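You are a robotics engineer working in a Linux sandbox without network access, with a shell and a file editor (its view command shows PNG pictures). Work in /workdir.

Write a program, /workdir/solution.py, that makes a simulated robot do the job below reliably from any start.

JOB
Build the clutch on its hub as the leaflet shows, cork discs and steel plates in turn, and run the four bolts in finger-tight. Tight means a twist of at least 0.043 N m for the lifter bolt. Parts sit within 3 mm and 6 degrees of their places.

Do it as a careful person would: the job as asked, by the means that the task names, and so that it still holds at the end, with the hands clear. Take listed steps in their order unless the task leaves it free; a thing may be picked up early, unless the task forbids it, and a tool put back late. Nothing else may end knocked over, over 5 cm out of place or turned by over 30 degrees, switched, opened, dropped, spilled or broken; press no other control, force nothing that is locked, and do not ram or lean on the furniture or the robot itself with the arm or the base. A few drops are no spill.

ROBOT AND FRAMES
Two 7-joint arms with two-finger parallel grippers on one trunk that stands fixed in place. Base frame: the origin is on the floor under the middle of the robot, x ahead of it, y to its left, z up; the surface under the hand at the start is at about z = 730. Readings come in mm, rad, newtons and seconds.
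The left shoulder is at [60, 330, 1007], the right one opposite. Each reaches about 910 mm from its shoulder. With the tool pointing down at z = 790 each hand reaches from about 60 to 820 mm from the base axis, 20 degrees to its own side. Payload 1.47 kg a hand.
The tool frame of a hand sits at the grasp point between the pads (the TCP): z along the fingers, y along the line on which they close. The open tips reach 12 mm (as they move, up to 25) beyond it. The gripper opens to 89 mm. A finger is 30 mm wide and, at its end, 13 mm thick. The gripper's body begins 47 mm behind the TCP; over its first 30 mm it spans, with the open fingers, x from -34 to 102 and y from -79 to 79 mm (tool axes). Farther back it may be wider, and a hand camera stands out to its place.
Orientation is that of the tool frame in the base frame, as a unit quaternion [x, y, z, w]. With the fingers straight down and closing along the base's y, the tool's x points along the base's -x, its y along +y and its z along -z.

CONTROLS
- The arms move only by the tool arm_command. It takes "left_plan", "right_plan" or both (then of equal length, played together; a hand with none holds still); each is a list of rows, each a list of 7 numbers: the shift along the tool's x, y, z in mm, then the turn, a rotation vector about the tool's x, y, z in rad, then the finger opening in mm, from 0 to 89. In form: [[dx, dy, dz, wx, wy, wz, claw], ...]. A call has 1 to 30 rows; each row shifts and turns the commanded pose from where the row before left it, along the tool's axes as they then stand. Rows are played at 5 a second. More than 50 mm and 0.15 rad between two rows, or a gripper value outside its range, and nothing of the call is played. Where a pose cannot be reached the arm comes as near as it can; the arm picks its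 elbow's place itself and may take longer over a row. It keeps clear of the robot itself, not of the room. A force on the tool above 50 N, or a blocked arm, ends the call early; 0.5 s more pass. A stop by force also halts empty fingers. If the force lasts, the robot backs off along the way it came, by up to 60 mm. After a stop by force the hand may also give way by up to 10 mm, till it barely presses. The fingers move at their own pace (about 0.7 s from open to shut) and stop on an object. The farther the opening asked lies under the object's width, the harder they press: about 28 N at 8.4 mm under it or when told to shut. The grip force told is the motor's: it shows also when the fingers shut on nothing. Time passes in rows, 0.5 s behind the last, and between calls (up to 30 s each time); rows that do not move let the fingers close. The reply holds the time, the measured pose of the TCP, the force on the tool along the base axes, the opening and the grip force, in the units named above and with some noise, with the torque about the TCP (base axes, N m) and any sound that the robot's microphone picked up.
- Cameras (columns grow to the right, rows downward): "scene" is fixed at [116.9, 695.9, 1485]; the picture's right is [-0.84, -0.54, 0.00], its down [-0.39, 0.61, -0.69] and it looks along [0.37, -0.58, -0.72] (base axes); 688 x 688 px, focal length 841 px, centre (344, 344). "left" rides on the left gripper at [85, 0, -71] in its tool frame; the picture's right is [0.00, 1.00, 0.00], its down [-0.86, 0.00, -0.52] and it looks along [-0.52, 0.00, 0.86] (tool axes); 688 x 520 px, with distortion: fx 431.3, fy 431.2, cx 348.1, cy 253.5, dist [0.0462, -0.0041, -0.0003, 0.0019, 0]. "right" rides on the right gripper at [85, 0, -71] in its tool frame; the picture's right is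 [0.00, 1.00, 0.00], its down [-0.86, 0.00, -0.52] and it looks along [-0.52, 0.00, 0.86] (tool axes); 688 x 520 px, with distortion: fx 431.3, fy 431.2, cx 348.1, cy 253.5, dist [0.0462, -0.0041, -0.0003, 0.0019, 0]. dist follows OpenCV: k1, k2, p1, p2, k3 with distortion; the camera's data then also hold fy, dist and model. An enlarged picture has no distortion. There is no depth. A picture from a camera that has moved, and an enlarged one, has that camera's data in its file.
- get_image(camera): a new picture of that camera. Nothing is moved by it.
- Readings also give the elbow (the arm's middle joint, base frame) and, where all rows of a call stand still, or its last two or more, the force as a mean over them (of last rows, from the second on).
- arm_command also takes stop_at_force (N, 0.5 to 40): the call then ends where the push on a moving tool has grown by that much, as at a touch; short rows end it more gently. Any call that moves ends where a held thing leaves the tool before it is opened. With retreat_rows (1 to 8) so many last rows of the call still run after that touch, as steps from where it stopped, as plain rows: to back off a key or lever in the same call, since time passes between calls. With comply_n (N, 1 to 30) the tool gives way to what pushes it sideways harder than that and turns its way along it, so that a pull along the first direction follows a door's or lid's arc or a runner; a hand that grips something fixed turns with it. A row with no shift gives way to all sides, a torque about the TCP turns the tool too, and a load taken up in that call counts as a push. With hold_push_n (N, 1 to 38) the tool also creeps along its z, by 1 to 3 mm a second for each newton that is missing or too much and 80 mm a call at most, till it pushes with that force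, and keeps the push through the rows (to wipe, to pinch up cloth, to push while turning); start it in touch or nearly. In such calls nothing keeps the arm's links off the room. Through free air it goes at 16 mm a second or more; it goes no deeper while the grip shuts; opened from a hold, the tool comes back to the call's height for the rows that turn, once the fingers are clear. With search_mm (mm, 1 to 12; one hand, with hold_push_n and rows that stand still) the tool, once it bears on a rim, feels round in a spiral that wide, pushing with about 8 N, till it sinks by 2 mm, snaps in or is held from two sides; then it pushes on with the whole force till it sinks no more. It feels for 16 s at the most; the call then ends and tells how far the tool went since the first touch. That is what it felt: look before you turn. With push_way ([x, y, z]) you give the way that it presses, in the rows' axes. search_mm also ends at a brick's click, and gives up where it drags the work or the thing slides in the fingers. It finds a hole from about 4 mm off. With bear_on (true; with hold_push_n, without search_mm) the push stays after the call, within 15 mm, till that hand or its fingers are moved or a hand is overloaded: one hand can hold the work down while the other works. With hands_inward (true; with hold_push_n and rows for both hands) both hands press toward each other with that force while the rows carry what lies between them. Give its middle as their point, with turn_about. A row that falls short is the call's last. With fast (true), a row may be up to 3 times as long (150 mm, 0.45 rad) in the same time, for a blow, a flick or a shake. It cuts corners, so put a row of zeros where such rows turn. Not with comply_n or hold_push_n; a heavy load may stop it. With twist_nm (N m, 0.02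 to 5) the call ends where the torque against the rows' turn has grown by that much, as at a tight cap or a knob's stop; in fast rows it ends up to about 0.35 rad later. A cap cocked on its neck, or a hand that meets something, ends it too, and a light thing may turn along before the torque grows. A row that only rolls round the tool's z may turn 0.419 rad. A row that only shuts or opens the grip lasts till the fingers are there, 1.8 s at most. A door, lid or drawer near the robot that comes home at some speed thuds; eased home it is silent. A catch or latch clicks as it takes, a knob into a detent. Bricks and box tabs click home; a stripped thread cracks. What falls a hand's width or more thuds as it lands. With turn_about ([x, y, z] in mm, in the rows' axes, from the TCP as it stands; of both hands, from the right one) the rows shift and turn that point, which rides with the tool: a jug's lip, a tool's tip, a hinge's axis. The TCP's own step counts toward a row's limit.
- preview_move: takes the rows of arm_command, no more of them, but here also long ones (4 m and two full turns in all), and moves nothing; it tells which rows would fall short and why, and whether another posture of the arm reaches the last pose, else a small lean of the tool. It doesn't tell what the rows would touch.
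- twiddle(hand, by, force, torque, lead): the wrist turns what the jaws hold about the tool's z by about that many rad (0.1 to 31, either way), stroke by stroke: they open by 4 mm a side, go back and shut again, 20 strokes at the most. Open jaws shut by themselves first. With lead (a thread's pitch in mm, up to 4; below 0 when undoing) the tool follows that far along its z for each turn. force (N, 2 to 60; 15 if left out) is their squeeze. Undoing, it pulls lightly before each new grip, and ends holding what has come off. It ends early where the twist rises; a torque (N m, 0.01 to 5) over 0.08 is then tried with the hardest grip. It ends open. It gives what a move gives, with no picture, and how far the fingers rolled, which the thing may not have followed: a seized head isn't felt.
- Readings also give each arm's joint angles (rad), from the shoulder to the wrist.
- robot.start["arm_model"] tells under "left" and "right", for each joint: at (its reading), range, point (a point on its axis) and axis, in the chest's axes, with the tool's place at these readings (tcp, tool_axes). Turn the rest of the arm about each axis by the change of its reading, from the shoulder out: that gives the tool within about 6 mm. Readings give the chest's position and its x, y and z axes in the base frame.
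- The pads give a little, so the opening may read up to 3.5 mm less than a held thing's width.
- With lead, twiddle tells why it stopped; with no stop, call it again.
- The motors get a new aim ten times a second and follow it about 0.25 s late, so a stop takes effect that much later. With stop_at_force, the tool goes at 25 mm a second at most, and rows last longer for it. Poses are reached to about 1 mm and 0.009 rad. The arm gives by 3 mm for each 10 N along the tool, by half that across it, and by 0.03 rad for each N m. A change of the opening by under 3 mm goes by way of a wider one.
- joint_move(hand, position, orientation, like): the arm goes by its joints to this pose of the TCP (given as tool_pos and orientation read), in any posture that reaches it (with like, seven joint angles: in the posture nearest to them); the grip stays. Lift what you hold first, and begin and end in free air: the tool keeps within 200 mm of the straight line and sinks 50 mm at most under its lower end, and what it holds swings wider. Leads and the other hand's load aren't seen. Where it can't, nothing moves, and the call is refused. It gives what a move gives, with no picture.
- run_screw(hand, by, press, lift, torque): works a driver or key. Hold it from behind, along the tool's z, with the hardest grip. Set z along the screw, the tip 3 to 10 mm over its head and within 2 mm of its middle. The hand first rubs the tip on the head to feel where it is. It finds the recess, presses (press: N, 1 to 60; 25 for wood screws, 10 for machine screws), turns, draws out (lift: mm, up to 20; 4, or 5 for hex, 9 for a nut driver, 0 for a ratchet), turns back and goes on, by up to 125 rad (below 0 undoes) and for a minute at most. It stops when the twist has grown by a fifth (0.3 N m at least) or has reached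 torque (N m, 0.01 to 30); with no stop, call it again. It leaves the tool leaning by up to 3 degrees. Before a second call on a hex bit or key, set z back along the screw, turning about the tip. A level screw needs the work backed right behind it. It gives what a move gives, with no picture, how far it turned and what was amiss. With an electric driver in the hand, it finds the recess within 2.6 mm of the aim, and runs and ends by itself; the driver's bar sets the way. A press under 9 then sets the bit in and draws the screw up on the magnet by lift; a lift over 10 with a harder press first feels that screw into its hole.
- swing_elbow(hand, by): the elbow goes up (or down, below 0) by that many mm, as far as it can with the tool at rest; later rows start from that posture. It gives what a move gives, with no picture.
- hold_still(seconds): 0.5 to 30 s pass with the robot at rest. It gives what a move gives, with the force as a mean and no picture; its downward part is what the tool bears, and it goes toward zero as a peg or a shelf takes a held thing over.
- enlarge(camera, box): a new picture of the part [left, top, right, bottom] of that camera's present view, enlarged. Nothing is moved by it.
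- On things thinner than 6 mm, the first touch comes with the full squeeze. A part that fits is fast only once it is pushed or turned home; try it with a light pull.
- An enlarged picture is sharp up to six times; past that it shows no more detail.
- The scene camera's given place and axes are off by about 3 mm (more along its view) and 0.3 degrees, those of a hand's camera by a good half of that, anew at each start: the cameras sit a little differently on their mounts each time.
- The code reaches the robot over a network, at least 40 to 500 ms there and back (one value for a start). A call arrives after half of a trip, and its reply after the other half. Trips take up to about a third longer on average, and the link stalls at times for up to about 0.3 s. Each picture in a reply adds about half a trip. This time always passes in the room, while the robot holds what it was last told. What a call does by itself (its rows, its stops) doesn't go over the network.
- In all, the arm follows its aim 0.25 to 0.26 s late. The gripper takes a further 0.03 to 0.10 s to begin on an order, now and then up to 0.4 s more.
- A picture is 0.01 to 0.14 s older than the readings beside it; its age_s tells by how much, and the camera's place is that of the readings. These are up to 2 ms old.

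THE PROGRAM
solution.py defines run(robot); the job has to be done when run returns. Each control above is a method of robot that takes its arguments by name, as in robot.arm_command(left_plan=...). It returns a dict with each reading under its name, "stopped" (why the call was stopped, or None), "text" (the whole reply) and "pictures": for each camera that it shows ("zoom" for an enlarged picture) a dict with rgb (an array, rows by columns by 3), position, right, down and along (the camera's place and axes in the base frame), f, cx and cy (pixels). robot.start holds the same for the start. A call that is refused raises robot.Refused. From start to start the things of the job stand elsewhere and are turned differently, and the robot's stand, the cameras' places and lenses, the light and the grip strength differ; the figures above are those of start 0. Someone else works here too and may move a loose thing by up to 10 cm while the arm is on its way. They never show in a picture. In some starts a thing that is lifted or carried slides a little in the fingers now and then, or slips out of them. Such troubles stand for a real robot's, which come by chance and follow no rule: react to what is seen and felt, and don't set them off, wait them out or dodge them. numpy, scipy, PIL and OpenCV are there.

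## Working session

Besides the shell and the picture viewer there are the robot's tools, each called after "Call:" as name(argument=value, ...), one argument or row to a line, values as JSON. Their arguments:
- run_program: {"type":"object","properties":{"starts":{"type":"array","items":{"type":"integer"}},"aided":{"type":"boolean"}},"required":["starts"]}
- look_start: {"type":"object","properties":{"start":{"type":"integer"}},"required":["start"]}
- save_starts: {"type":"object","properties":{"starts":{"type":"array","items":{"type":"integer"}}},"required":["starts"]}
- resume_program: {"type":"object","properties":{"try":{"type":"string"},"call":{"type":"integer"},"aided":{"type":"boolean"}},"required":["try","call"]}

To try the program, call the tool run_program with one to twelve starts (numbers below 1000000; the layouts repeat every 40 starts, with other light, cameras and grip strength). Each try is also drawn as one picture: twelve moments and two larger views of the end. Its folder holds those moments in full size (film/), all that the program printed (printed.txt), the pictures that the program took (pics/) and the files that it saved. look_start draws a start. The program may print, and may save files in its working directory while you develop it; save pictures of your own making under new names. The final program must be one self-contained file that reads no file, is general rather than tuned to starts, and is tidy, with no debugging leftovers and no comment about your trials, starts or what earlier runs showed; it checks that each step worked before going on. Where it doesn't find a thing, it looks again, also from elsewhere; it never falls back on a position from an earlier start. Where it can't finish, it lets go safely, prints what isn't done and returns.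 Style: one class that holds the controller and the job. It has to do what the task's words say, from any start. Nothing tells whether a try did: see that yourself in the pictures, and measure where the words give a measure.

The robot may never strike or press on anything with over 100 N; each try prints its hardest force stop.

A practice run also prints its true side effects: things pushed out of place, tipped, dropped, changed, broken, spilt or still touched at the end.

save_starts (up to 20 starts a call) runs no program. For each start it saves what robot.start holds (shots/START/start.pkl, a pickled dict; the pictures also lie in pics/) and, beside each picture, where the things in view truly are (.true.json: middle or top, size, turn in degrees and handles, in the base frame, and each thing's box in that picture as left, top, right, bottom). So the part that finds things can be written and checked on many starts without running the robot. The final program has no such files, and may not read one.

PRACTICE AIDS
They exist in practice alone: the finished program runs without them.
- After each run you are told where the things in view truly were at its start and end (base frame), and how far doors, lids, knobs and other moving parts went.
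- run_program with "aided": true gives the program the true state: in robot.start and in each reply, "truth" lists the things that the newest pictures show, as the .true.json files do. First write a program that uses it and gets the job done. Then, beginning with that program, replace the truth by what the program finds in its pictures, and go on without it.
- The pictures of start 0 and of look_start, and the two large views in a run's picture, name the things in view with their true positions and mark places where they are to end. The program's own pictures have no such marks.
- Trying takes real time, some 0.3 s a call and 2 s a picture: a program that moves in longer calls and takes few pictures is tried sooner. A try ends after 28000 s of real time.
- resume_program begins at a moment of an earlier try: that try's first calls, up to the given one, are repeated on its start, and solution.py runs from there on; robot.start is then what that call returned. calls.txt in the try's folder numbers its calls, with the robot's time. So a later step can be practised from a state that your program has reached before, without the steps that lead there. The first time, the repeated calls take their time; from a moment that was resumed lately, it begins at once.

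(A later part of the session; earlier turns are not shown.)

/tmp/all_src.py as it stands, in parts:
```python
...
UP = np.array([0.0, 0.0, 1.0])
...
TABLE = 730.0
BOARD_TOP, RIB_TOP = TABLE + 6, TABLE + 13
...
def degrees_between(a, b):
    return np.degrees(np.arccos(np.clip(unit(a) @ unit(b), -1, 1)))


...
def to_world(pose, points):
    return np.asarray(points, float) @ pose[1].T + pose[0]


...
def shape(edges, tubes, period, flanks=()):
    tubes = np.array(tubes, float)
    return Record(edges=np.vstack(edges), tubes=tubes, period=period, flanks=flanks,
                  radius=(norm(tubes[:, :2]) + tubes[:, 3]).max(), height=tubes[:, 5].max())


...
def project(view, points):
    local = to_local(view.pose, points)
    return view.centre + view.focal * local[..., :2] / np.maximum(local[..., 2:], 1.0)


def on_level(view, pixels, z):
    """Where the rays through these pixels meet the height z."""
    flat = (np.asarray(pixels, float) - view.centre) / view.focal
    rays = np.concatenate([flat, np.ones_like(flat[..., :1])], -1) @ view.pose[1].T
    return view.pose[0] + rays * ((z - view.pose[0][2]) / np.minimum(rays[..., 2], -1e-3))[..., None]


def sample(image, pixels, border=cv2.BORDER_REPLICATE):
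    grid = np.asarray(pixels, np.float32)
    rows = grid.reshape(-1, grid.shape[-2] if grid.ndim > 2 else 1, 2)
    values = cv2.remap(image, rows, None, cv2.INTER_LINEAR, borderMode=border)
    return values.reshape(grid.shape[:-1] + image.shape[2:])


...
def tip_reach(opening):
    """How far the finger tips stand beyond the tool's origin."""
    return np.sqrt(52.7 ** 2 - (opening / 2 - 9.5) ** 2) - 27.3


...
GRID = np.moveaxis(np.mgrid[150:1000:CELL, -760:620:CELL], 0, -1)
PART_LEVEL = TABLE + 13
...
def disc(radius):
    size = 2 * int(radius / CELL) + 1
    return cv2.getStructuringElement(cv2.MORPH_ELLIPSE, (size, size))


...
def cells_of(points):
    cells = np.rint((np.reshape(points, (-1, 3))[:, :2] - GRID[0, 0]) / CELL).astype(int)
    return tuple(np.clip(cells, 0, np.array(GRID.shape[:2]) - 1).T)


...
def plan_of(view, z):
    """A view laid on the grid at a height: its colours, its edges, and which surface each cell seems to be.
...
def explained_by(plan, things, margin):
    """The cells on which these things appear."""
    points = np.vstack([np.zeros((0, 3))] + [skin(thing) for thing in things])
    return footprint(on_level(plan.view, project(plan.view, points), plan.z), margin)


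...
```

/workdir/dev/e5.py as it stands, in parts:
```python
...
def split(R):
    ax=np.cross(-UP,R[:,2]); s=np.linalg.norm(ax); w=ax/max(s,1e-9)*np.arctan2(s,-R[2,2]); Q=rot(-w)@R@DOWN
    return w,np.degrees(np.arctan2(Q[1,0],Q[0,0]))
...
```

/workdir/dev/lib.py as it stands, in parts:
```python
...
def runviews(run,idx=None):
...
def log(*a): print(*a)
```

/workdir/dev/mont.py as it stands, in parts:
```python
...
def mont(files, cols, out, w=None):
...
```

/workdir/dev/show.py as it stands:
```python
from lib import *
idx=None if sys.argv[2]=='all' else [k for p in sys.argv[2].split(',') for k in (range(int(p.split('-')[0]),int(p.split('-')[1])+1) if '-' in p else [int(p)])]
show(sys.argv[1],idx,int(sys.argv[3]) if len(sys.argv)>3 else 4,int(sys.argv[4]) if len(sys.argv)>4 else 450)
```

```bash
cd /workdir; L(){ grep -E "STEP|grip |close in|shut|RESULT|MISFIT|LOST|NO TR|RISE|SHOVE|PARK|GONE|NEW|STOP$2" runs/$1/log.txt | awk '/STEP/{f=1} f' | cut -c1-${3:-175}; }; L 058_start59 "|miss|load sc"
```

```text
[110/91] STEP 0 cork 306.7 cpu 233
[116/95] grip left cork cost 2.9 room 34.5 at [644.95 174.99 744.64] below 4.5 width 19.700000000000003 rough 0.19 z [ 0.  0. -1.] of 50
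[116/95] grip right cork cost 3.8 room 34.1 at [603.46  93.9  744.19] below 4.5 width 19.700000000000003 rough 0.26 z [ 0.  0. -1.] of 28
[121/97]   close in [-1.14 -1.59  0.74] depth 3.7 of 4.5 aside 1.9 push 0.1
[122/97]   shut 19.5 28.2 [-0.2, -1.0, 0.1]
[124/98]   load sc 0.75 slid [ 0.04  2.32  0.17 -0.1   0.02 -0.08] opening 19.5 27.9
[127/99]   load sc 0.72 slid [-0.17  0.19  0.16  0.02 -0.1  -0.05] opening 19.5 28.4
[127/99]   miss [-0.39 -0.4  -0.75  0.16  0.05 -0.09] hub [-0.74  0.14  0.37] sc 0.68 F [-0.4, -0.3, -0.4]
[132/100] RESULT cork [481.5  -74.16 765.19] tilt 0.1 yaw -59.9 sc 0.76 [ 0.55 -0.33 26.07] for [ 0.   0.  25.8] hub 0.77
[132/100] STEP 1 steel 360.1 cpu 252
[138/105] grip left steel cost 4.2 room 3.2 at [478.5    9.57 746.84] below 4.0 width 13.800000000000004 rough 0.21 z [ 0.14  0.02 -0.99] of 7
[138/105] grip right steel cost 4.2 room 3.2 at [478.5    9.57 746.84] below 4.0 width 13.800000000000004 rough 0.21 z [ 0.14  0.02 -0.99] of 8
[143/107]   close in [-0.71  0.14  0.94] depth 3.0 of 4.0 aside 0.6 push 0.6
[144/107]   shut 14.1 18.0 [-1.2, 0.7, 0.4]
[148/108]   load sc 0.80 slid [-0.21  0.73  0.35  0.05  0.12 -0.02] opening 14.1 18.0
[151/109]   load sc 0.81 slid [ 0.01 -0.01  0.03  0.02 -0.01  0.02] opening 14.1 18.0
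[151/109]   miss [ 0.2  -0.04 -0.65 -0.08 -0.07 -0.32] hub [-0.09  0.2   0.27] sc 0.70 F [-0.1, 0.1, 0.4]
[156/110] RESULT steel [480.51 -74.64 783.21] tilt 14.5 yaw 1.6 sc 0.85 [ 0.08 -0.57 43.79] for [ 0.    0.   28.02] hub 0.78
[156/110] MISFIT [ 0.58 15.77 14.47  1.57]
[159/110] arm_command STOP stopped in row 7 (left hand): touch
[164/111] RESULT steel [478.99 -74.84 783.16] tilt 12.2 yaw 1.5 sc 0.71 [-0.19 -0.13 43.78] for [ 0.    0.   28.02] hub 0.69
[164/111] MISFIT [ 0.23 15.76 12.18  1.48]
[167/111] arm_command STOP stopped in row 7 (left hand): touch
[172/112] RESULT steel [479.25 -75.39 783.16] tilt 12.2 yaw 1.4 sc 0.73 [-0.05  0.06 43.71] for [ 0.    0.   28.02] hub 0.70
[172/112] MISFIT [ 0.08 15.69 12.21  1.52]
[175/112] arm_command STOP stopped in row 7 (left hand): touch
[180/113] RESULT steel [479.76 -75.62 783.82] tilt 12.2 yaw 0.7 sc 0.71 [-0.18 -0.25 43.67] for [ 0.    0.   28.02] hub 0.68
[180/113] MISFIT [ 0.31 15.65 12.25  0.74]
[195/125] NO SHOVE steel [479.2  -75.38 783.23] tilt 12.0 yaw 0.7 sc 0.71
[201/130] NO SHOVE steel [478.96 -75.24 783.1 ] tilt 12.1 yaw 0.7 sc 0.71
[207/135] NO SHOVE steel [478.86 -75.19 783.04] tilt 12.1 yaw 0.7 sc 0.71
[213/140] NO SHOVE steel [480.09 -75.73 782.89] tilt 12.0 yaw 0.7 sc 0.71
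[219/145] NO SHOVE steel [479.67 -76.33 782.9 ] tilt 12.0 yaw 0.7 sc 0.71
[225/150] NO SHOVE steel [479.5  -75.31 782.75] tilt 12.0 yaw 0.7 sc 0.71
[232/156] grip right steel cost 4.2 room 18.5 at [ 689.95 -277.35  735.14] below 4.0 width 13.800000000000004 rough 0.28 z [-0.15 -0.01 -0.99] of 46
[232/156] grip left steel cost 8.0 room 14.3 at [ 636.37 -269.96  743.17] below 6.0 width 11.0 rough 0.18 z [ 0.38 -0.52 -0.77] of 3
[237/158]   close in [0.89 0.71 2.39] depth 1.5 of 4.0 aside 0.3 push 2.8
[244/162] grip right steel cost 5.3 room 27.9 at [ 446.75 -409.56  745.55] below 4.0 width 13.800000000000004 rough 0.32 z [ 0.1   0.08 -0.99] of 19
[244/162] grip left steel cost 12.1 room 13.2 at [ 439.58 -400.18  745.56] below 6.0 width 11.0 rough 0.52 z [ 0.62 -0.39 -0.68] of 2
[249/164]   close in [-0.76  0.37 -0.06] depth 4.0 of 4.0 aside 0.4 push 0.0
[250/164]   shut 13.7 20.0 [0.5, -1.0, -0.2]
[252/165]   load sc 0.72 slid [-1.5   0.37  0.05  0.2   0.23  2.02] opening 13.7 20.0
[255/166]   load sc 0.72 slid [ 0.17  0.15  0.08 -0.02 -0.38 -0.4 ] opening 13.7 19.9
[255/166]   miss [ 0.08 -0.03 -0.49 -0.21 -0.08  0.36] hub [ 0.33 -0.26  1.01] sc 0.64 F [0.3, 0.6, 0.6]
[260/167] RESULT steel [479.83 -75.86 784.09] tilt 11.3 yaw 151.2 sc 0.80 [-0.05 -0.36 44.94] for [ 0.    0.   28.02] hub 0.70
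[260/167] MISFIT [ 0.36 16.92 11.29  1.16]
[268/168] RESULT steel [479.93 -74.34 768.73] tilt 0.3 yaw 150.0 sc 0.78 [-0.05  0.7  29.32] for [ 0.    0.   28.02] hub 0.74
[268/168] STEP 2 cork 604.5 cpu 350
[272/170] grip left cork cost 3.3 room 16.8 at [443.29  43.13 743.49] below 4.5 width 19.700000000000003 rough 0.21 z [ 0.14 -0.01 -0.99] of 29
[272/170] grip right cork cost 3.1 room 16.8 at [443.29  43.13 743.49] below 4.5 width 19.700000000000003 rough 0.21 z [ 0.14 -0.01 -0.99] of 42
[278/172]   close in [ 0.05 -0.33 -0.52] depth 5.0 of 4.5 aside 0.2 push -0.1
[279/172]   shut 19.4 28.0 [0.0, 0.6, 0.1]
[281/173]   load sc 0.74 slid [-0.57  0.33 -0.03 -0.2  -0.21 -0.02] opening 19.4 27.9
[284/174]   load sc 0.75 slid [-0.07  0.02 -0.07  0.13  0.02  0.4 ] opening 19.4 28.0
[284/174]   miss [-0.06  0.7  -0.76 -0.23  0.04 -0.6 ] hub [0.67 0.07 1.19] sc 0.69 F [0.2, 0.4, 1.1]
[289/175] RESULT cork [480.68 -75.4  771.44] tilt 0.5 yaw -30.4 sc 0.77 [ 0.13 -0.58 31.63] for [ 0.    0.   30.24] hub 0.78
```

```bash
cd /workdir/dev; python3 show.py 058_start59 109,110,111,167 2 688
```

```text
(no output)
```

View /workdir/view/a.png

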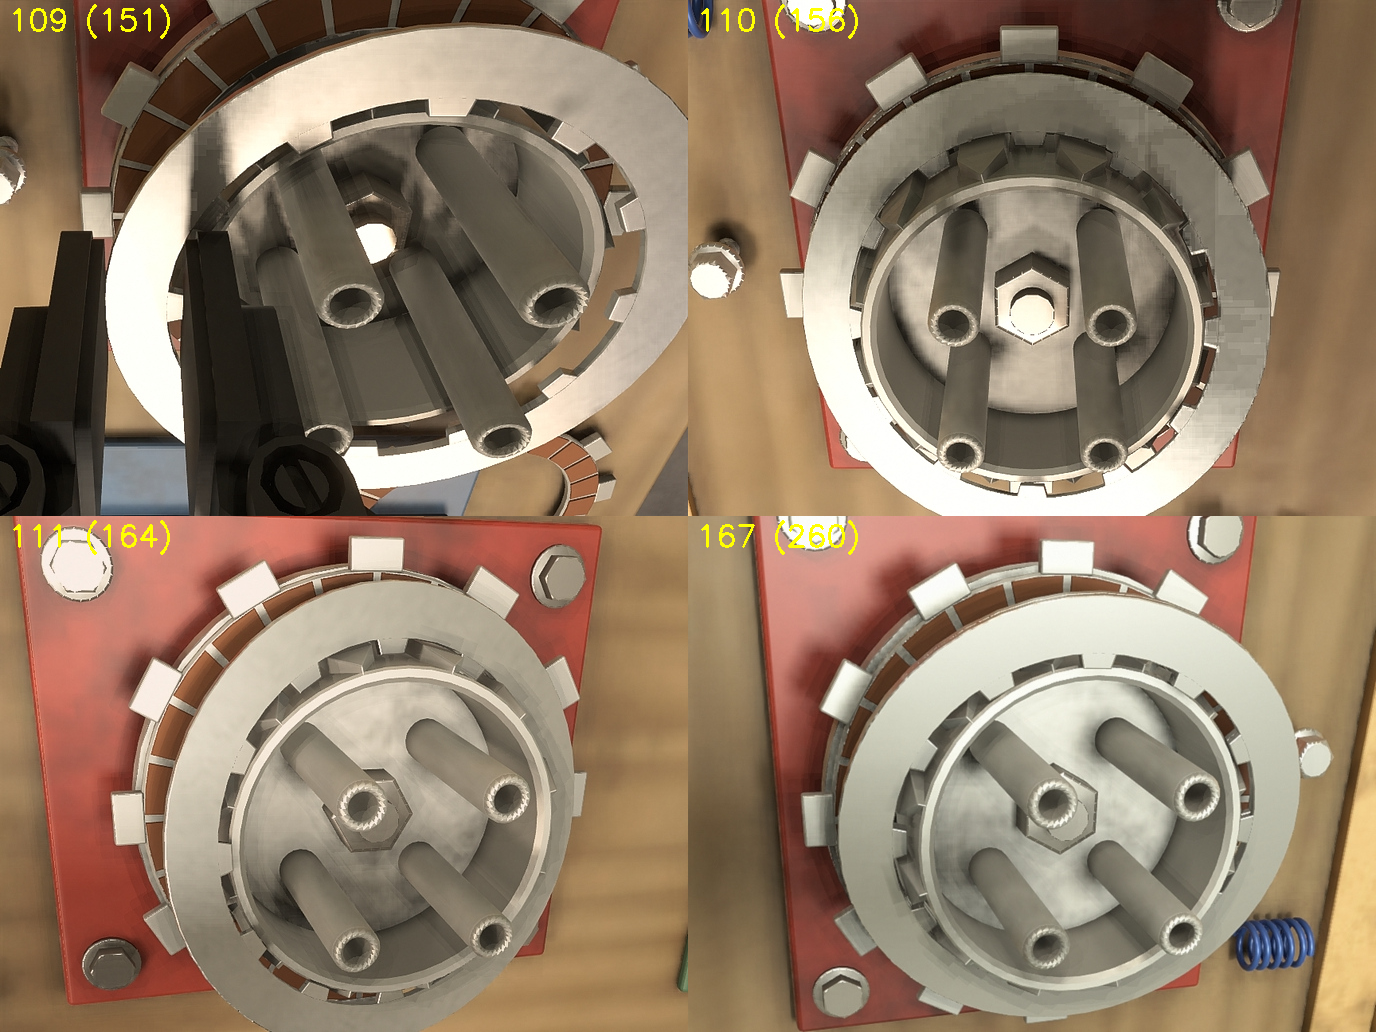

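```bash
cd /workdir; L(){ grep -E "STEP|grip |close in|shut|MISFIT|LOST|NO TR|SHOVE|PARK|GONE|NEW$2" runs/$1/log.txt | awk '/STEP/{f=1} f' | sed 's/0000000000*[0-9]//' | cut -c1-${3:-150}; }; grep -E "LOOSE.*steel" runs/058_start62/log.txt; L 058_start62 | head -22 | tail -17; echo; grep -E "LOOSE.*steel" runs/058_start64/log.txt;  L 058_start64 | grep -E "close in|right steel" | cut -c1-130
```

```text
[108/87] LOOSE [ 413.81 -269.72  746.21] steel [ 413.82 -269.72  745.21] tilt 0.5 yaw -2.4 sc 0.75
[108/87] LOOSE [ 419.59 -293.87  744.31] steel [ 419.58 -293.85  743.31] tilt 0.9 yaw -12.6 sc 0.78
[140/104] SHOVE left steel [ 410.83 -270.38  745.59] tilt 0.3 yaw -1.9 sc 0.75 rel [  30.81 -195.91    8.59] way [1. 0. 0.] 21.0 z [ 0.  0. -1.] cost 
[153/106] GONE steel [ 426.83 -270.38  745.59] tilt 0.3 yaw -1.9 sc 0.75
[155/108] NEW steel [ 410.69 -269.79  745.14] tilt 0.4 yaw -2.2 sc 0.78
[167/119] SHOVE left steel [ 410.68 -270.35  745.47] tilt 0.4 yaw -2.2 sc 0.78 rel [  30.66 -195.89    8.47] way [1. 0. 0.] 21.0 z [ 0. -0. -1.] cost 
[170/119] NO TRAVEL left [ 339.08 -278.35  817.13] [ 0. -0. -1.] [1. 0. 0.]
[170/119] SHOVE left steel [ 410.68 -270.35  745.47] tilt 0.4 yaw -2.2 sc 0.78 rel [  30.66 -195.89    8.47] way [0.98 0.17 0.  ] 21.0 z [ 0. -0. -1.]
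[172/119] NO TRAVEL left [ 341.21 -288.69  817.13] [ 0. -0. -1.] [0.98 0.17 0.  ]
[172/119] SHOVE left steel [ 410.68 -270.35  745.47] tilt 0.4 yaw -2.2 sc 0.78 rel [  30.66 -195.89    8.47] way [0.98 0.17 0.  ] 21.0 z [ 0. -0. -1.]
[174/119] NO TRAVEL left [ 341.55 -290.66  817.13] [ 0. -0. -1.] [0.98 0.17 0.  ]
[174/119] SHOVE left steel [ 410.68 -270.35  745.47] tilt 0.4 yaw -2.2 sc 0.78 rel [  30.66 -195.89    8.47] way [0.98 0.17 0.  ] 21.0 z [ 0. -0. -1.]
[176/119] NO TRAVEL left [ 341.55 -290.66  817.13] [ 0. -0. -1.] [-0.98 -0.17 -0.  ]
[176/119] SHOVE left steel [ 410.68 -270.35  745.47] tilt 0.4 yaw -2.2 sc 0.78 rel [  30.66 -195.89    8.47] way [0.98 0.17 0.  ] 21.0 z [ 0. -0. -1.]
[178/119] NO TRAVEL left [ 341.21 -288.69  817.13] [ 0. -0. -1.] [-0.98 -0.17 -0.  ]
[178/119] NO SHOVE steel [ 410.68 -270.35  745.47] tilt 0.4 yaw -2.2 sc 0.78
[186/126] SHOVE right steel [ 410.34 -269.33  745.34] tilt 0.4 yaw -2.8 sc 0.78 rel [  30.32 -194.87    8.34] way [0.77 0.64 0.  ] 21.0 z [ 0. -0. -1.
[198/130] GONE steel [ 422.59 -259.05  745.34] tilt 0.4 yaw -2.8 sc 0.78
[199/131] NEW steel [ 410.91 -269.61  745.76] tilt 0.8 yaw -2.3 sc 0.79

[104/85] LOOSE [ 414.21 -176.13  739.41] steel [ 414.22 -176.32  738.43] tilt 11.0 yaw 6.8 sc 0.80
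[104/85] LOOSE [ 418.91 -186.76  739.85] steel [ 418.92 -186.96  738.87] tilt 11.3 yaw 3.3 sc 0.60
[104/85] LOOSE [ 352.1  -382.4   742.08] steel [ 352.24 -382.3   741.09] tilt 9.7 yaw 9.9 sc 0.79
[114/90]   close in [0.26 0.4  2.04] depth 2.6 of 4.5 aside 0.8 push 2.4
[126/96]   close in [-0.47  0.68  1.75] depth 2.8 of 4.5 aside 0.1 push 1.8
[137/101]   close in [ 0.61 -1.29  1.96] depth 2.3 of 4.5 aside 0.8 push 6.4
[150/107]   close in [ 0.09 -0.19  2.05] depth 2.4 of 4.5 aside 0.1 push 2.8
[160/111]   close in [1.   1.86 2.66] depth 1.5 of 4.5 aside 1.6 push 7.1
[173/117]   close in [0.71 0.59 2.64] depth 1.9 of 4.5 aside 0.9 push 5.9
[184/122]   close in [0.5  0.23 2.44] depth 2.1 of 4.4 aside 0.7 push 5.2
[197/128]   close in [ 0.28 -0.28  2.  ] depth 2.5 of 4.5 aside 0.3 push 3.0
[209/132]   close in [-0.03  0.55  3.1 ] depth 1.4 of 4.5 aside 0.0 push 2.3
[223/138]   close in [-0.31 -0.36  2.39] depth 2.1 of 4.5 aside 0.2 push 4.5
[237/145]   close in [-0.22 -1.12  3.78] depth -0.4 of 3.5 aside 0.2 push 7.0
[251/151]   close in [ 0.6   0.65 -0.11] depth 4.6 of 4.5 aside 0.6 push 0.8
[272/160] grip right steel cost 20.3 room -0.1 at [ 456.78 -159.84  738.18] below 3.0 width 11.0 rough 0.27 z [-0.25  0.5  -0.83] 
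[278/162]   close in [0.8  0.05 0.73] depth 2.3 of 3.0 aside 0.7 push 1.4
[299/169]   close in [-0.73  0.61  1.92] depth 2.3 of 4.3 aside 0.8 push 2.4
[312/174]   close in [ 0.   -0.07 -0.87] depth 5.4 of 4.5 aside 0.1 push 0.4
```

```bash
cd /workdir/dev; python3 show.py 058_start64 89,95,100,106,110,116,121,127,150 3 460; grep -E "grip .* cork" ../runs/058_start64/log.txt | sed 's/0000000000*[0-9]//' | cut -c1-135 | head -12
```

```text
[109/88] grip left cork cost 4.2 room 16.7 at [474.49 197.31 750.86] below 4.5 width 19.7 rough 0.28 z [-0.    0.22 -0.98] of 47
[109/88] grip right cork cost 4.2 room 16.7 at [474.49 197.31 750.86] below 4.5 width 19.7 rough 0.28 z [-0.    0.22 -0.98] of 44
[121/94] grip left cork cost 2.8 room 30.8 at [602.35 265.04 744.29] below 4.5 width 19.7 rough 0.19 z [-0.  0. -1.] of 47
[121/94] grip right cork cost 6.2 room 13.8 at [526.8  206.29 744.34] below 6.5 width 16.9 rough 0.12 z [-0.31  0.4  -0.86] of 18
[132/99] grip left cork cost 4.9 room 28.9 at [396.11 175.91 746.12] below 4.5 width 19.7 rough 0.33 z [-0.    0.22 -0.98] of 47
[132/99] grip right cork cost 4.9 room 28.9 at [396.11 175.91 746.12] below 4.5 width 19.7 rough 0.33 z [-0.    0.22 -0.98] of 44
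[145/105] grip left cork cost 3.2 room 4.5 at [531.55 317.32 744.39] below 4.5 width 19.7 rough 0.21 z [-0.  0. -1.] of 44
[145/105] grip right cork cost 8.1 room 4.2 at [506.31 357.99 744.56] below 6.5 width 16.9 rough 0.25 z [-0.01  0.71 -0.71] of 3
[155/109] grip left cork cost 2.2 room 14.5 at [460.89 420.77 735.98] below 4.5 width 19.7 rough 0.15 z [ 0.   -0.21 -0.98] of 39
[168/115] grip left cork cost 3.5 room 15.3 at [528.56 207.06 744.38] below 4.5 width 19.7 rough 0.23 z [ 0. -0. -1.] of 47
[168/115] grip right cork cost 6.2 room 13.9 at [527.45 206.2  744.38] below 6.5 width 16.9 rough 0.12 z [-0.3   0.4  -0.87] of 18
[179/120] grip left cork cost 4.6 room 15.2 at [396.43 151.62 740.92] below 4.419038223937832 width 19.7 rough 0.30 z [-0.    0.22 -0.9
```

View /workdir/view/a.png

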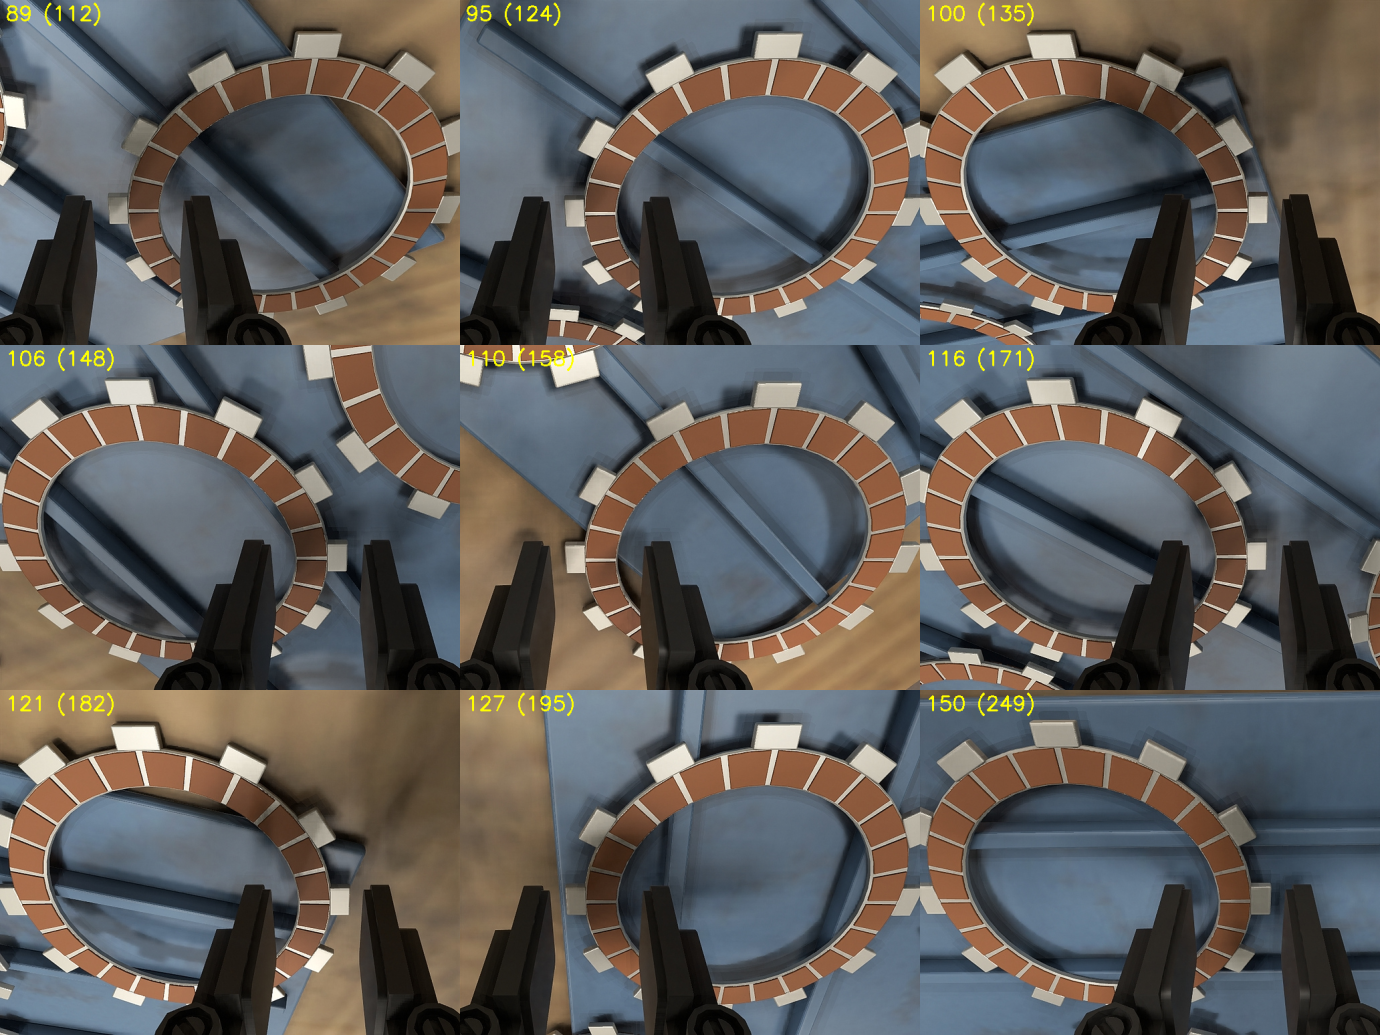

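```bash
cd /workdir/dev; cat > rib.py <<'EOF'
from fake import *
import re
def tries(run):
    """(picture of the last overview, grip line, close-in line)"""
    out=[]; ins=None; grips=[]
    for l in open(f'/workdir/runs/{run}/log.txt'):
        m=re.match(r'\[(\d+)/(\d+)\]',l)
        if not m: continue
        if ' inspect ' in l: ins=int(m[2])+1
        if 'close in' in l: out.append((ins,int(m[1]),int(m[2]),float(l.split('depth ')[1].split()[0]),float(l.split(' of ')[1].split()[0]),float(l.split('push ')[1])))
    return out
if __name__=='__main__':
    ims=[]
    for run in ['058_start64','058_start45','058_start59','058_start54','058_start47','058_start56']:
        T=tries(run)
        for ins in (T[0][0],T[-2][0]):
            v=runviews(run,[ins])[ins]; c0=on_level(v,v.centre+[0,-70],RIB_TOP)
            g=np.dstack([*np.mgrid[-120:120,-120:120],np.zeros((240,240))])+c0
            ims.append(sample(v.rgb,project(v,g))[...,::-1])
    cv2.imwrite('/workdir/view/a.png',cv2.resize(np.vstack([np.hstack(ims[k:k+4]) for k in (0,4,8)]),None,fx=1.3,fy=1.3))
EOF
python3 rib.py
```

```text
(no output)
```

View /workdir/view/a.png

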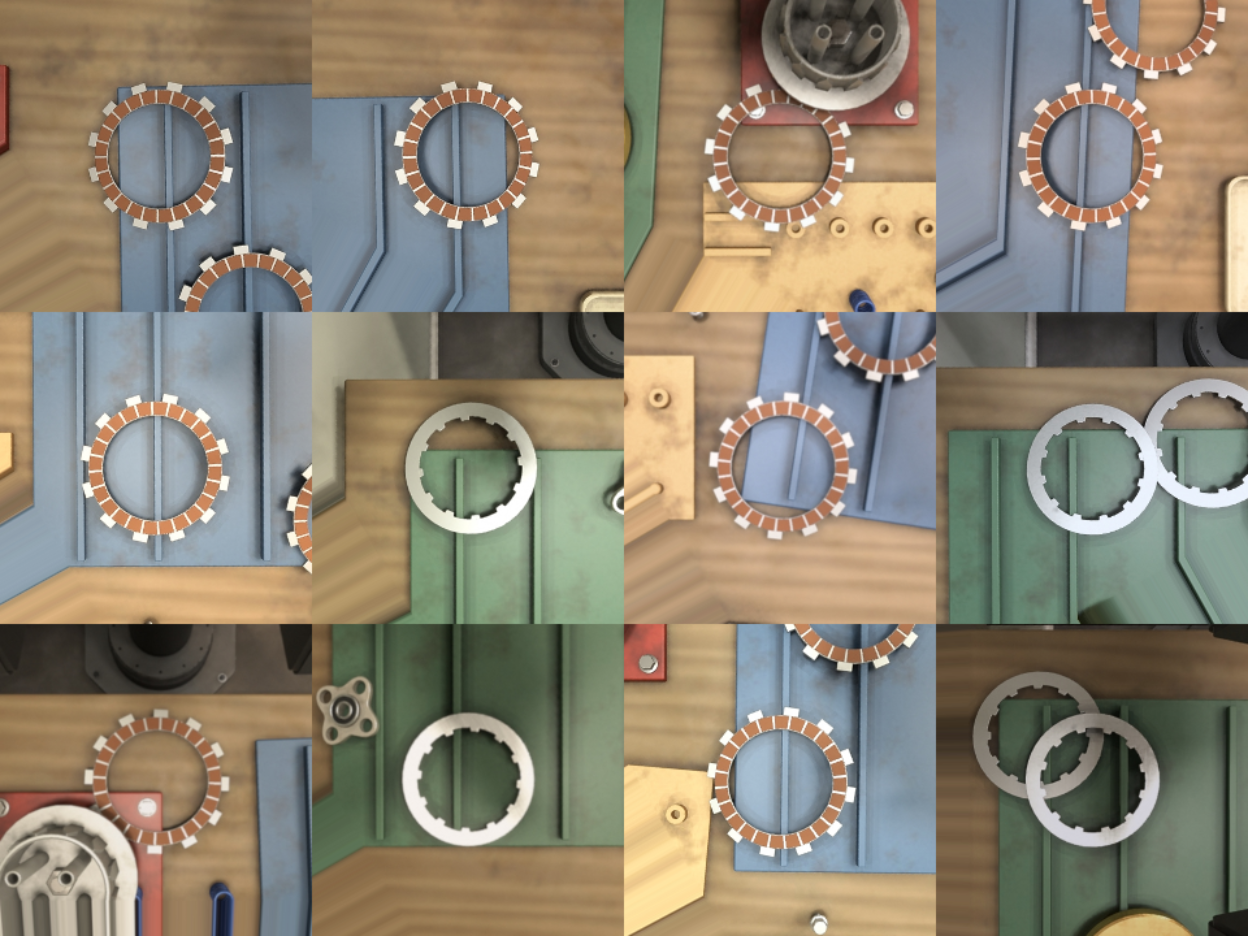

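```bash
cd /workdir/dev; cat > rib2.py <<'EOF'
from rib import *
import zlib
def states(run):
    out=[]
    with open(f'/workdir/runs/{run}/states.pk','rb') as f:
        while 1:
            try: out.append(pickle.load(f))
            except EOFError: return out
def ribs(plan,things,L=15):
    bare=plan.shown&~explained_by(plan,things,4)
    board=bare&(plan.blue|plan.green|plan.navy)
    way=np.exp(1j*np.angle(plan.edges[board].sum()))
    line=np.zeros((2*L+1,2*L+1),np.float32); d=np.sqrt(way)*1j*L
    cv2.line(line,(int(round(L-d.imag)),int(round(L-d.real))),(int(round(L+d.imag)),int(round(L+d.real))),1.0)
    s=cv2.filter2D(np.float32((plan.edges/way).real*board),-1,line); w=cv2.filter2D(np.float32(bare),-1,line)
    return np.maximum(s/(w+3),0)
if __name__=='__main__':
  ims=[];R=[]
  for run in sorted(os.path.basename(p) for p in glob.glob('/workdir/runs/058*')):
    T=tries(run); S=states(run); V=runviews(run,[t[0] for t in T]+[t[2] for t in T])
    for ins,call,pic,depth,below,push in T:
        d=pickle.loads(zlib.decompress([s for n,s in S if n<=call-3][-1]))
        v=V[ins]; plan=plan_of(v,PART_LEVEL); m=ribs(plan,[d['hub']]+d['loose'])
        tool=V[pic].tool; o=V[pic].opening
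        tips=to_world(tool,[(x,s*(o/2+y),tip_reach(o)) for x in range(-14,15,2) for y in (1,3,5,7,9) for s in (-1,1)])
        if degrees_between(tool[1][:,2],-UP)>20: continue
        val=m[cells_of(tips)]; short=depth<below-1.3 and push>1.2
        R.append((short,val.max(),np.sort(val)[-4],val.mean(),run[-2:],pic))
        if len(ims)<24 and (short or len(R)%3==0):
            c=np.array(cells_of(tool[0])).ravel(); im=np.dstack([np.uint8(np.clip(m*300,0,255))]*3)
            im[cells_of(tips)+(2 if short else 1,)]=255; ims.append(cv2.resize(np.pad(im,((50,50),(50,50),(0,0)))[c[0]:c[0]+100,c[1]:c[1]+100],None,fx=2,fy=2,interpolation=0))
  for k in (0,1): print(k,' '.join('%.2f/%.2f'%(r[1],r[3]) for r in sorted(R,key=lambda r:r[1]) if r[0]==k))
  print([(r[4],r[5]) for r in R if r[0] and r[1]<0.3])
  cv2.imwrite('/workdir/view/a.png',np.vstack([np.hstack(ims[k:k+6]) for k in (0,6,12,18)]))
EOF
python3 rib2.py
```

```text
0 0.00/0.00 0.00/0.00 0.00/0.00 0.00/0.00 0.00/0.00 0.00/0.00 0.00/0.00 0.05/0.00 0.05/0.00 0.08/0.00 0.10/0.01 0.13/0.00 0.14/0.00 0.19/0.06 0.21/0.01 0.23/0.01 0.24/0.01 0.28/0.08 0.29/0.10 0.48/0.02 0.49/0.10 0.52/0.05 0.52/0.12 0.53/0.11 0.54/0.03 0.60/0.06 0.66/0.20 0.68/0.08 0.71/0.03 0.71/0.12 0.72/0.13 0.72/0.06 0.73/0.08 0.75/0.09 0.77/0.17 0.80/0.10 0.88/0.04
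1 0.00/0.00 0.00/0.00 0.00/0.00 0.00/0.00 0.00/0.00 0.00/0.00 0.00/0.00 0.00/0.00 0.00/0.00 0.00/0.00 0.00/0.00 0.14/0.04 0.32/0.05 0.57/0.05 0.62/0.05 0.66/0.08 0.66/0.10 0.66/0.10 0.68/0.13 0.72/0.06 0.74/0.15 0.75/0.07 0.75/0.18 0.76/0.14 0.76/0.10 0.77/0.14 0.77/0.11 0.77/0.19 0.78/0.17 0.79/0.11 0.79/0.06 0.79/0.19 0.81/0.10 0.87/0.17
[('45', 103), ('45', 108), ('45', 116), ('45', 121), ('45', 126), ('47', 155), ('47', 162), ('47', 169), ('47', 175), ('47', 182), ('51', 108), ('58', 112)]
```

View /workdir/view/a.png

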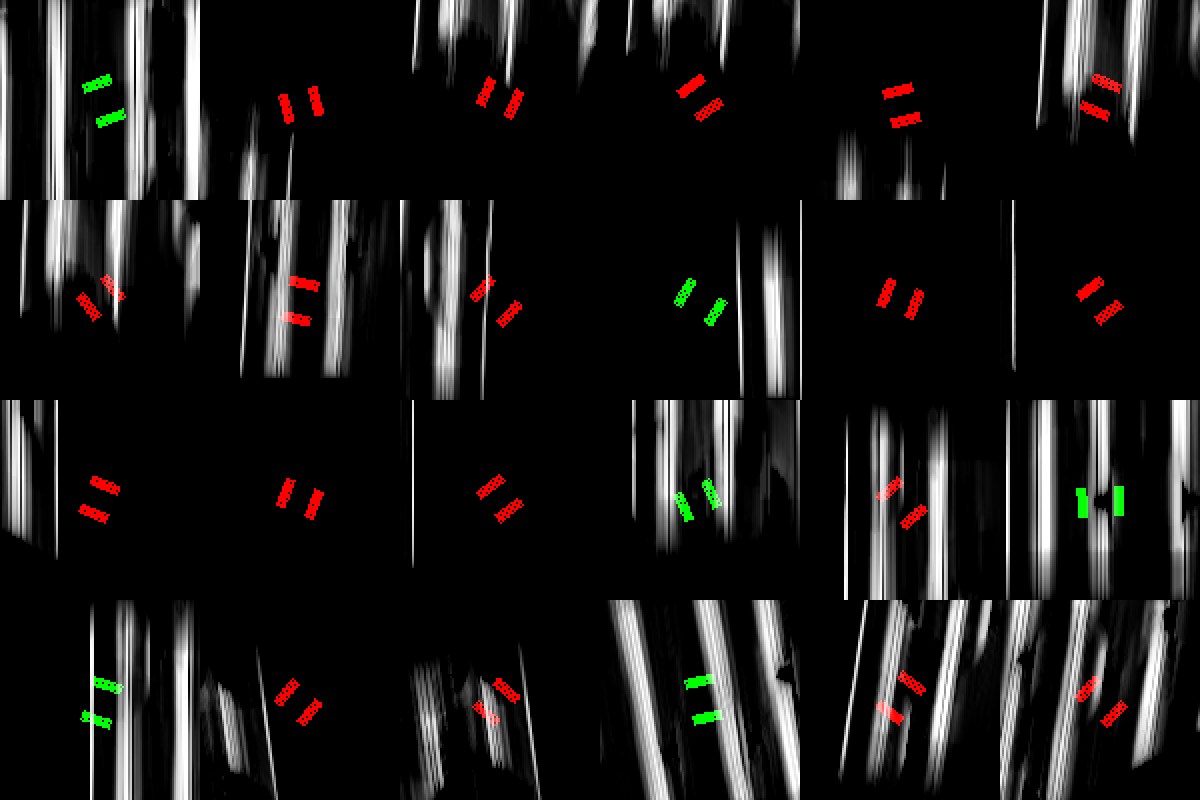

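```bash
cd /workdir/dev; python3 - <<'EOF'
from fake import *
ims=[]
for run,idx in (('058_start45',[103,116,126]),('058_start47',[155,169,182]),('058_start51',[108]),('058_start58',[112])):
    for i,v in runviews(run,idx).items():
        im=v.rgb[...,::-1].copy(); cv2.putText(im,'%s %d'%(run[-2:],i),(8,30),0,1,(0,255,255),2); ims.append(im)
mont(ims,4,'/workdir/view/a.png',380)
EOF
cd ..; for s in 45 47; do grep -E "grip .* steel|close in|SHOVE|NEW|GONE" runs/058_start$s/log.txt | awk '/grip/{f=1} f' | sed 's/0000000000*[0-9]//' | cut -c1-140 | head -22; echo; done
```

```text
[134/99] grip left steel cost 2.8 room 22.6 at [ 358.94 -271.36  742.02] below 4.0 width 13.8 rough 0.19 z [ 0.17  0.   -0.99] of 44
[140/101] grip left steel cost 2.7 room 19.0 at [ 317.46 -196.96  735.11] below 4.0 width 13.8 rough 0.18 z [ 0.17  0.   -0.99] of 44
[147/103]   close in [-0.74 -0.92  1.96] depth 1.9 of 4.0 aside 0.8 push 3.9
[154/106] grip right steel cost 3.3 room 17.1 at [ 631.52 -413.98  734.83] below 4.0 width 13.8 rough 0.22 z [-0.16 -0.01 -0.99] of 28
[159/108]   close in [1.   0.53 2.1 ] depth 1.8 of 4.0 aside 0.7 push 2.3
[166/111] grip left steel cost 3.3 room 23.3 at [ 369.89 -228.85  743.8 ] below 4.0 width 13.8 rough 0.22 z [ 0.17  0.   -0.99] of 44
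[173/114] grip right steel cost 5.4 room 13.7 at [ 648.77 -428.12  732.4 ] below 3.0 width 13.8 rough 0.15 z [-0.16 -0.01 -0.99] of 28
[178/116]   close in [ 1.02 -0.23  3.58] depth -0.7 of 3.0 aside 0.2 push 4.3
[185/119] grip left steel cost 3.2 room 9.0 at [ 285.91 -250.52  729.36] below 4.0 width 13.8 rough 0.21 z [ 0.16  0.01 -0.99] of 44
[193/121]   close in [-0.21 -0.26  2.67] depth 1.3 of 4.0 aside 0.2 push 5.3
[203/124] grip right steel cost 5.5 room 23.8 at [ 573.67 -436.81  743.91] below 4.0 width 13.8 rough 0.36 z [-0.16 -0.01 -0.99] of 28
[209/126]   close in [1.86 0.13 4.31] depth -0.6 of 4.0 aside 1.1 push 6.1
[214/128] grip left steel cost 3.5 room 21.5 at [ 364.58 -253.44  742.63] below 4.0 width 13.8 rough 0.23 z [ 0.18  0.   -0.98] of 41
[221/131] grip right steel cost 6.7 room 23.4 at [ 587.74 -418.97  741.29] below 4.0 width 13.8 rough 0.45 z [-0.16 -0.01 -0.99] of 27
[228/133]   close in [ 1.5  -0.43  6.53] depth -2.7 of 4.0 aside 0.8 push 4.1
[233/135] grip left steel cost 4.0 room 21.3 at [ 353.42 -211.68  741.32] below 4.0 width 13.8 rough 0.27 z [ 0.17  0.   -0.98] of 43
[240/137]   close in [0.69 0.25 0.78] depth 3.4 of 4.0 aside 0.8 push 2.5
[260/144]   close in [0.79 0.03 2.03] depth 2.5 of 4.5 aside 0.8 push 2.5
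[272/149]   close in [1.28 1.93 2.92] depth 1.2 of 4.5 aside 1.8 push 7.0
[285/154]   close in [-0.89 -0.36 -0.31] depth 4.8 of 4.5 aside 0.8 push 1.9

[226/153] grip right steel cost 7.5 room 6.8 at [ 567.29 -101.25  737.94] below 3.0 width 13.8 rough 0.24 z [-0.07 -0.04 -1.  ] of 20
[226/153] grip left steel cost 7.5 room 6.8 at [ 567.29 -101.25  737.94] below 3.0 width 13.8 rough 0.24 z [-0.07 -0.04 -1.  ] of 9
[232/155]   close in [0.36 0.89 3.29] depth -0.3 of 3.0 aside 0.7 push 4.8
[240/160] grip right steel cost 6.9 room 18.9 at [ 584.99 -114.02  735.71] below 3.0 width 13.8 rough 0.16 z [-0.08 -0.06 -0.99] of 20
[240/160] grip left steel cost 6.9 room 18.9 at [ 584.99 -114.02  735.71] below 3.0 width 13.8 rough 0.16 z [-0.08 -0.06 -0.99] of 9
[245/162]   close in [0.28 0.69 3.61] depth -0.7 of 3.0 aside 0.3 push 2.9
[253/167] grip right steel cost 10.0 room 12.2 at [ 591.01 -158.48  738.65] below 3.0 width 13.8 rough 0.48 z [-0.07 -0.05 -1.  ] of 20
[253/167] grip left steel cost 11.6 room 19.0 at [ 584.88 -114.75  736.79] below 3.0 width 13.8 rough 0.20 z [-0.07 -0.05 -1.  ] of 9
[260/169]   close in [0.55 0.31 8.4 ] depth -5.4 of 3.0 aside 0.1 push 2.7
[267/173] grip right steel cost 11.6 room 6.8 at [ 567.5  -100.82  737.05] below 3.0 width 13.8 rough 0.21 z [-0.07 -0.05 -1.  ] of 20
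[267/173] grip left steel cost 11.6 room 6.8 at [ 567.5  -100.82  737.05] below 3.0 width 13.8 rough 0.21 z [-0.07 -0.05 -1.  ] of 9
[273/175]   close in [0.84 1.38 2.97] depth -0.1 of 3.0 aside 1.4 push 4.4
[281/180] grip right steel cost 11.0 room 18.8 at [ 584.78 -114.3   736.35] below 3.0 width 13.8 rough 0.17 z [-0.07 -0.07 -1.  ] of 20
[281/180] grip left steel cost 11.0 room 18.8 at [ 584.78 -114.3   736.35] below 3.0 width 13.8 rough 0.17 z [-0.07 -0.07 -1.  ] of 9
[286/182]   close in [0.99 1.09 2.83] depth 0.0 of 3.0 aside 1.2 push 4.4
[295/187] grip right steel cost 3.4 room 29.2 at [ 645.78 -414.67  748.22] below 4.0 width 13.8 rough 0.22 z [-0.01 -0.14 -0.99] of 45
[301/189]   close in [ 0.98 -0.28  1.14] depth 2.9 of 4.0 aside 0.8 push 1.3
[322/196]   close in [-0.35  0.4   0.91] depth 3.3 of 4.2 aside 0.2 push 1.8
```

View /workdir/view/a.png

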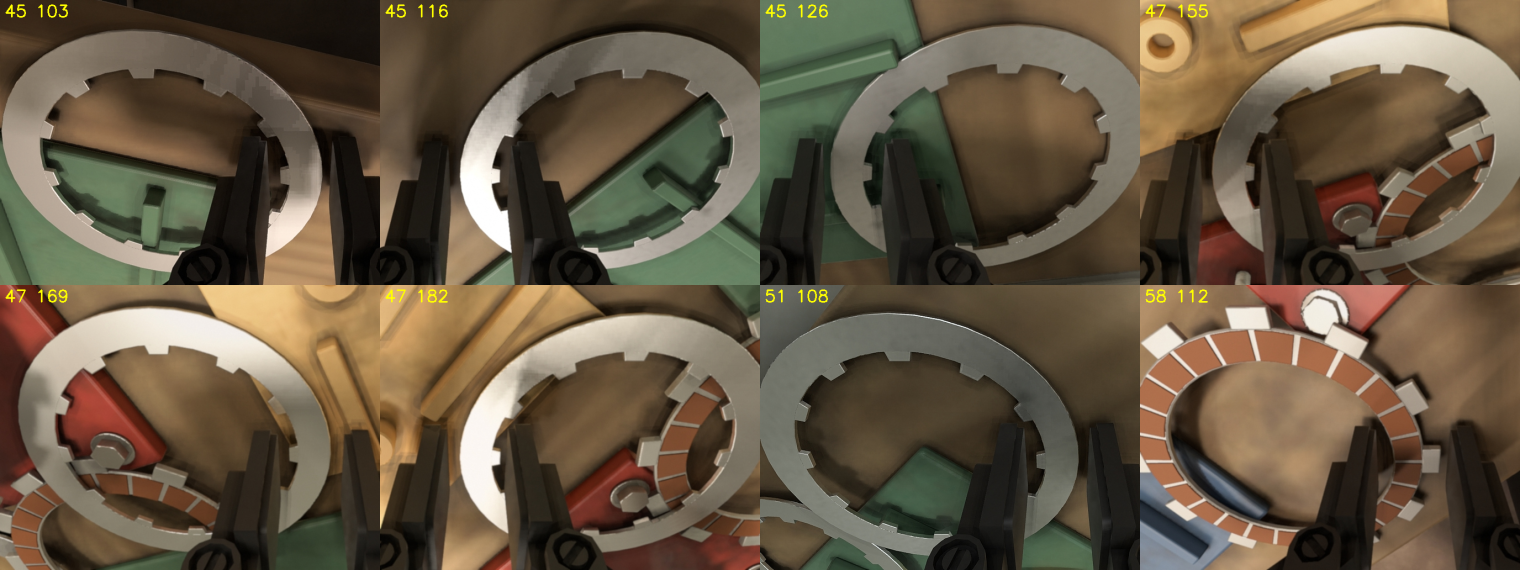

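```bash
cd /workdir/dev; cat > rib3.py <<'EOF'
from rib2 import *
def ground_of(plan, things):
    bare = plan.shown & ~explained_by(plan, things, 3)
    def share(mask): return cv2.GaussianBlur(np.float32(mask & bare), (0, 0), 2)
    board = share(plan.yellow | plan.green | plan.blue | plan.navy) > share(plan.wood)
    light = np.where(bare, plan.light, plan.light.max())
    ridges = cv2.morphologyEx(light, cv2.MORPH_TOPHAT, disc(4)) > TH
    ridges &= cv2.erode(np.uint8(board), disc(4)) & bare > 0
    count, labels, stats, _ = cv2.connectedComponentsWithStats(np.uint8(ridges))
    ribs = ridges & (stats[labels, 4] > 5)
    return np.select([cv2.dilate(np.uint8(ribs), disc(2)) > 0, board], [RIB_TOP, BOARD_TOP], TABLE)
TH=float(sys.argv[1])
ims=[];R=[]
for run in sorted(os.path.basename(p) for p in glob.glob('/workdir/runs/058*')):
    T=tries(run); S=states(run); V=runviews(run,[t[0] for t in T]+[t[2] for t in T])
    for ins,call,pic,depth,below,push in T:
        d=pickle.loads(zlib.decompress([s for n,s in S if n<=call-3][-1]))
        v=V[ins]; plan=plan_of(v,PART_LEVEL); m=ground_of(plan,[d['hub']]+d['loose'])
        tool=V[pic].tool; o=V[pic].opening
        if degrees_between(tool[1][:,2],-UP)>20: continue
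        tips=to_world(tool,[(x,s*(o/2+y),tip_reach(o)+below-depth) for x in range(-15,16,2) for y in (1,3,5,7,9) for s in (-1,1)])
        val=m[cells_of(tips)]-tips[:,2]; short=depth<below-1.3 and push>1.2
        R.append((short,val.max(),np.clip(val+0.5,0,2).mean(),run[-2:],pic))
        if len(ims)<24 and len(R)%3==0:
            c=np.array(cells_of(tool[0])).ravel(); im=sample(v.rgb,project(v,np.dstack([GRID,np.full(GRID.shape[:2],PART_LEVEL)])))[...,::-1].copy()
            im[m==TABLE]//=2; im[m==RIB_TOP]=(255,0,255)
            im[cells_of(tips)]=(0,0,255) if short else (0,255,0); ims.append(cv2.resize(np.pad(im,((50,50),(50,50),(0,0)))[c[0]:c[0]+100,c[1]:c[1]+100],None,fx=2,fy=2,interpolation=0))
for k in (0,1): print(k,' '.join('%.1f/%.2f'%(r[1],r[2]) for r in sorted(R,key=lambda r:r[2]) if r[0]==k))
print([r[3:] for r in R if r[0] and r[1]<0])
ims+=[ims[0]*0]*6
cv2.imwrite('/workdir/view/a.png',np.vstack([np.hstack(ims[k:k+6]) for k in (0,6,12,18)]))
EOF
python3 rib3.py 0.06
```

```text
0 -9.8/0.00 -7.3/0.00 -10.8/0.00 -4.1/0.00 -3.7/0.00 -2.4/0.00 -3.7/0.00 -1.9/0.00 -3.8/0.00 -3.5/0.00 -1.7/0.00 -4.4/0.00 -2.1/0.00 -1.2/0.00 -4.1/0.00 -2.7/0.00 -5.4/0.00 -4.2/0.00 -11.3/0.00 -1.5/0.00 -4.1/0.00 -4.4/0.00 -9.8/0.00 -0.7/0.00 -3.8/0.00 -3.8/0.00 -3.8/0.00 -0.5/0.00 0.9/0.03 0.1/0.06 0.9/0.11 1.8/0.26 2.0/0.31 2.3/0.52 3.0/0.57 2.6/0.67 2.5/0.76
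1 -3.8/0.00 -1.1/0.00 -3.7/0.00 -1.2/0.00 -1.0/0.00 -3.3/0.00 2.2/0.01 3.4/0.01 3.8/0.03 2.1/0.03 3.3/0.07 3.2/0.10 5.2/0.12 3.5/0.12 3.6/0.20 3.7/0.26 1.7/0.29 3.0/0.30 5.1/0.30 2.0/0.33 4.8/0.34 4.2/0.51 3.9/0.56 3.1/0.65 8.7/0.71 3.7/0.80 3.4/0.84 3.6/0.93 3.8/0.97 4.6/1.14 4.5/1.61 4.9/1.61 4.6/1.88 8.1/1.88
[('47', 155), ('47', 162), ('47', 169), ('47', 175), ('47', 182), ('64', 107)]
```

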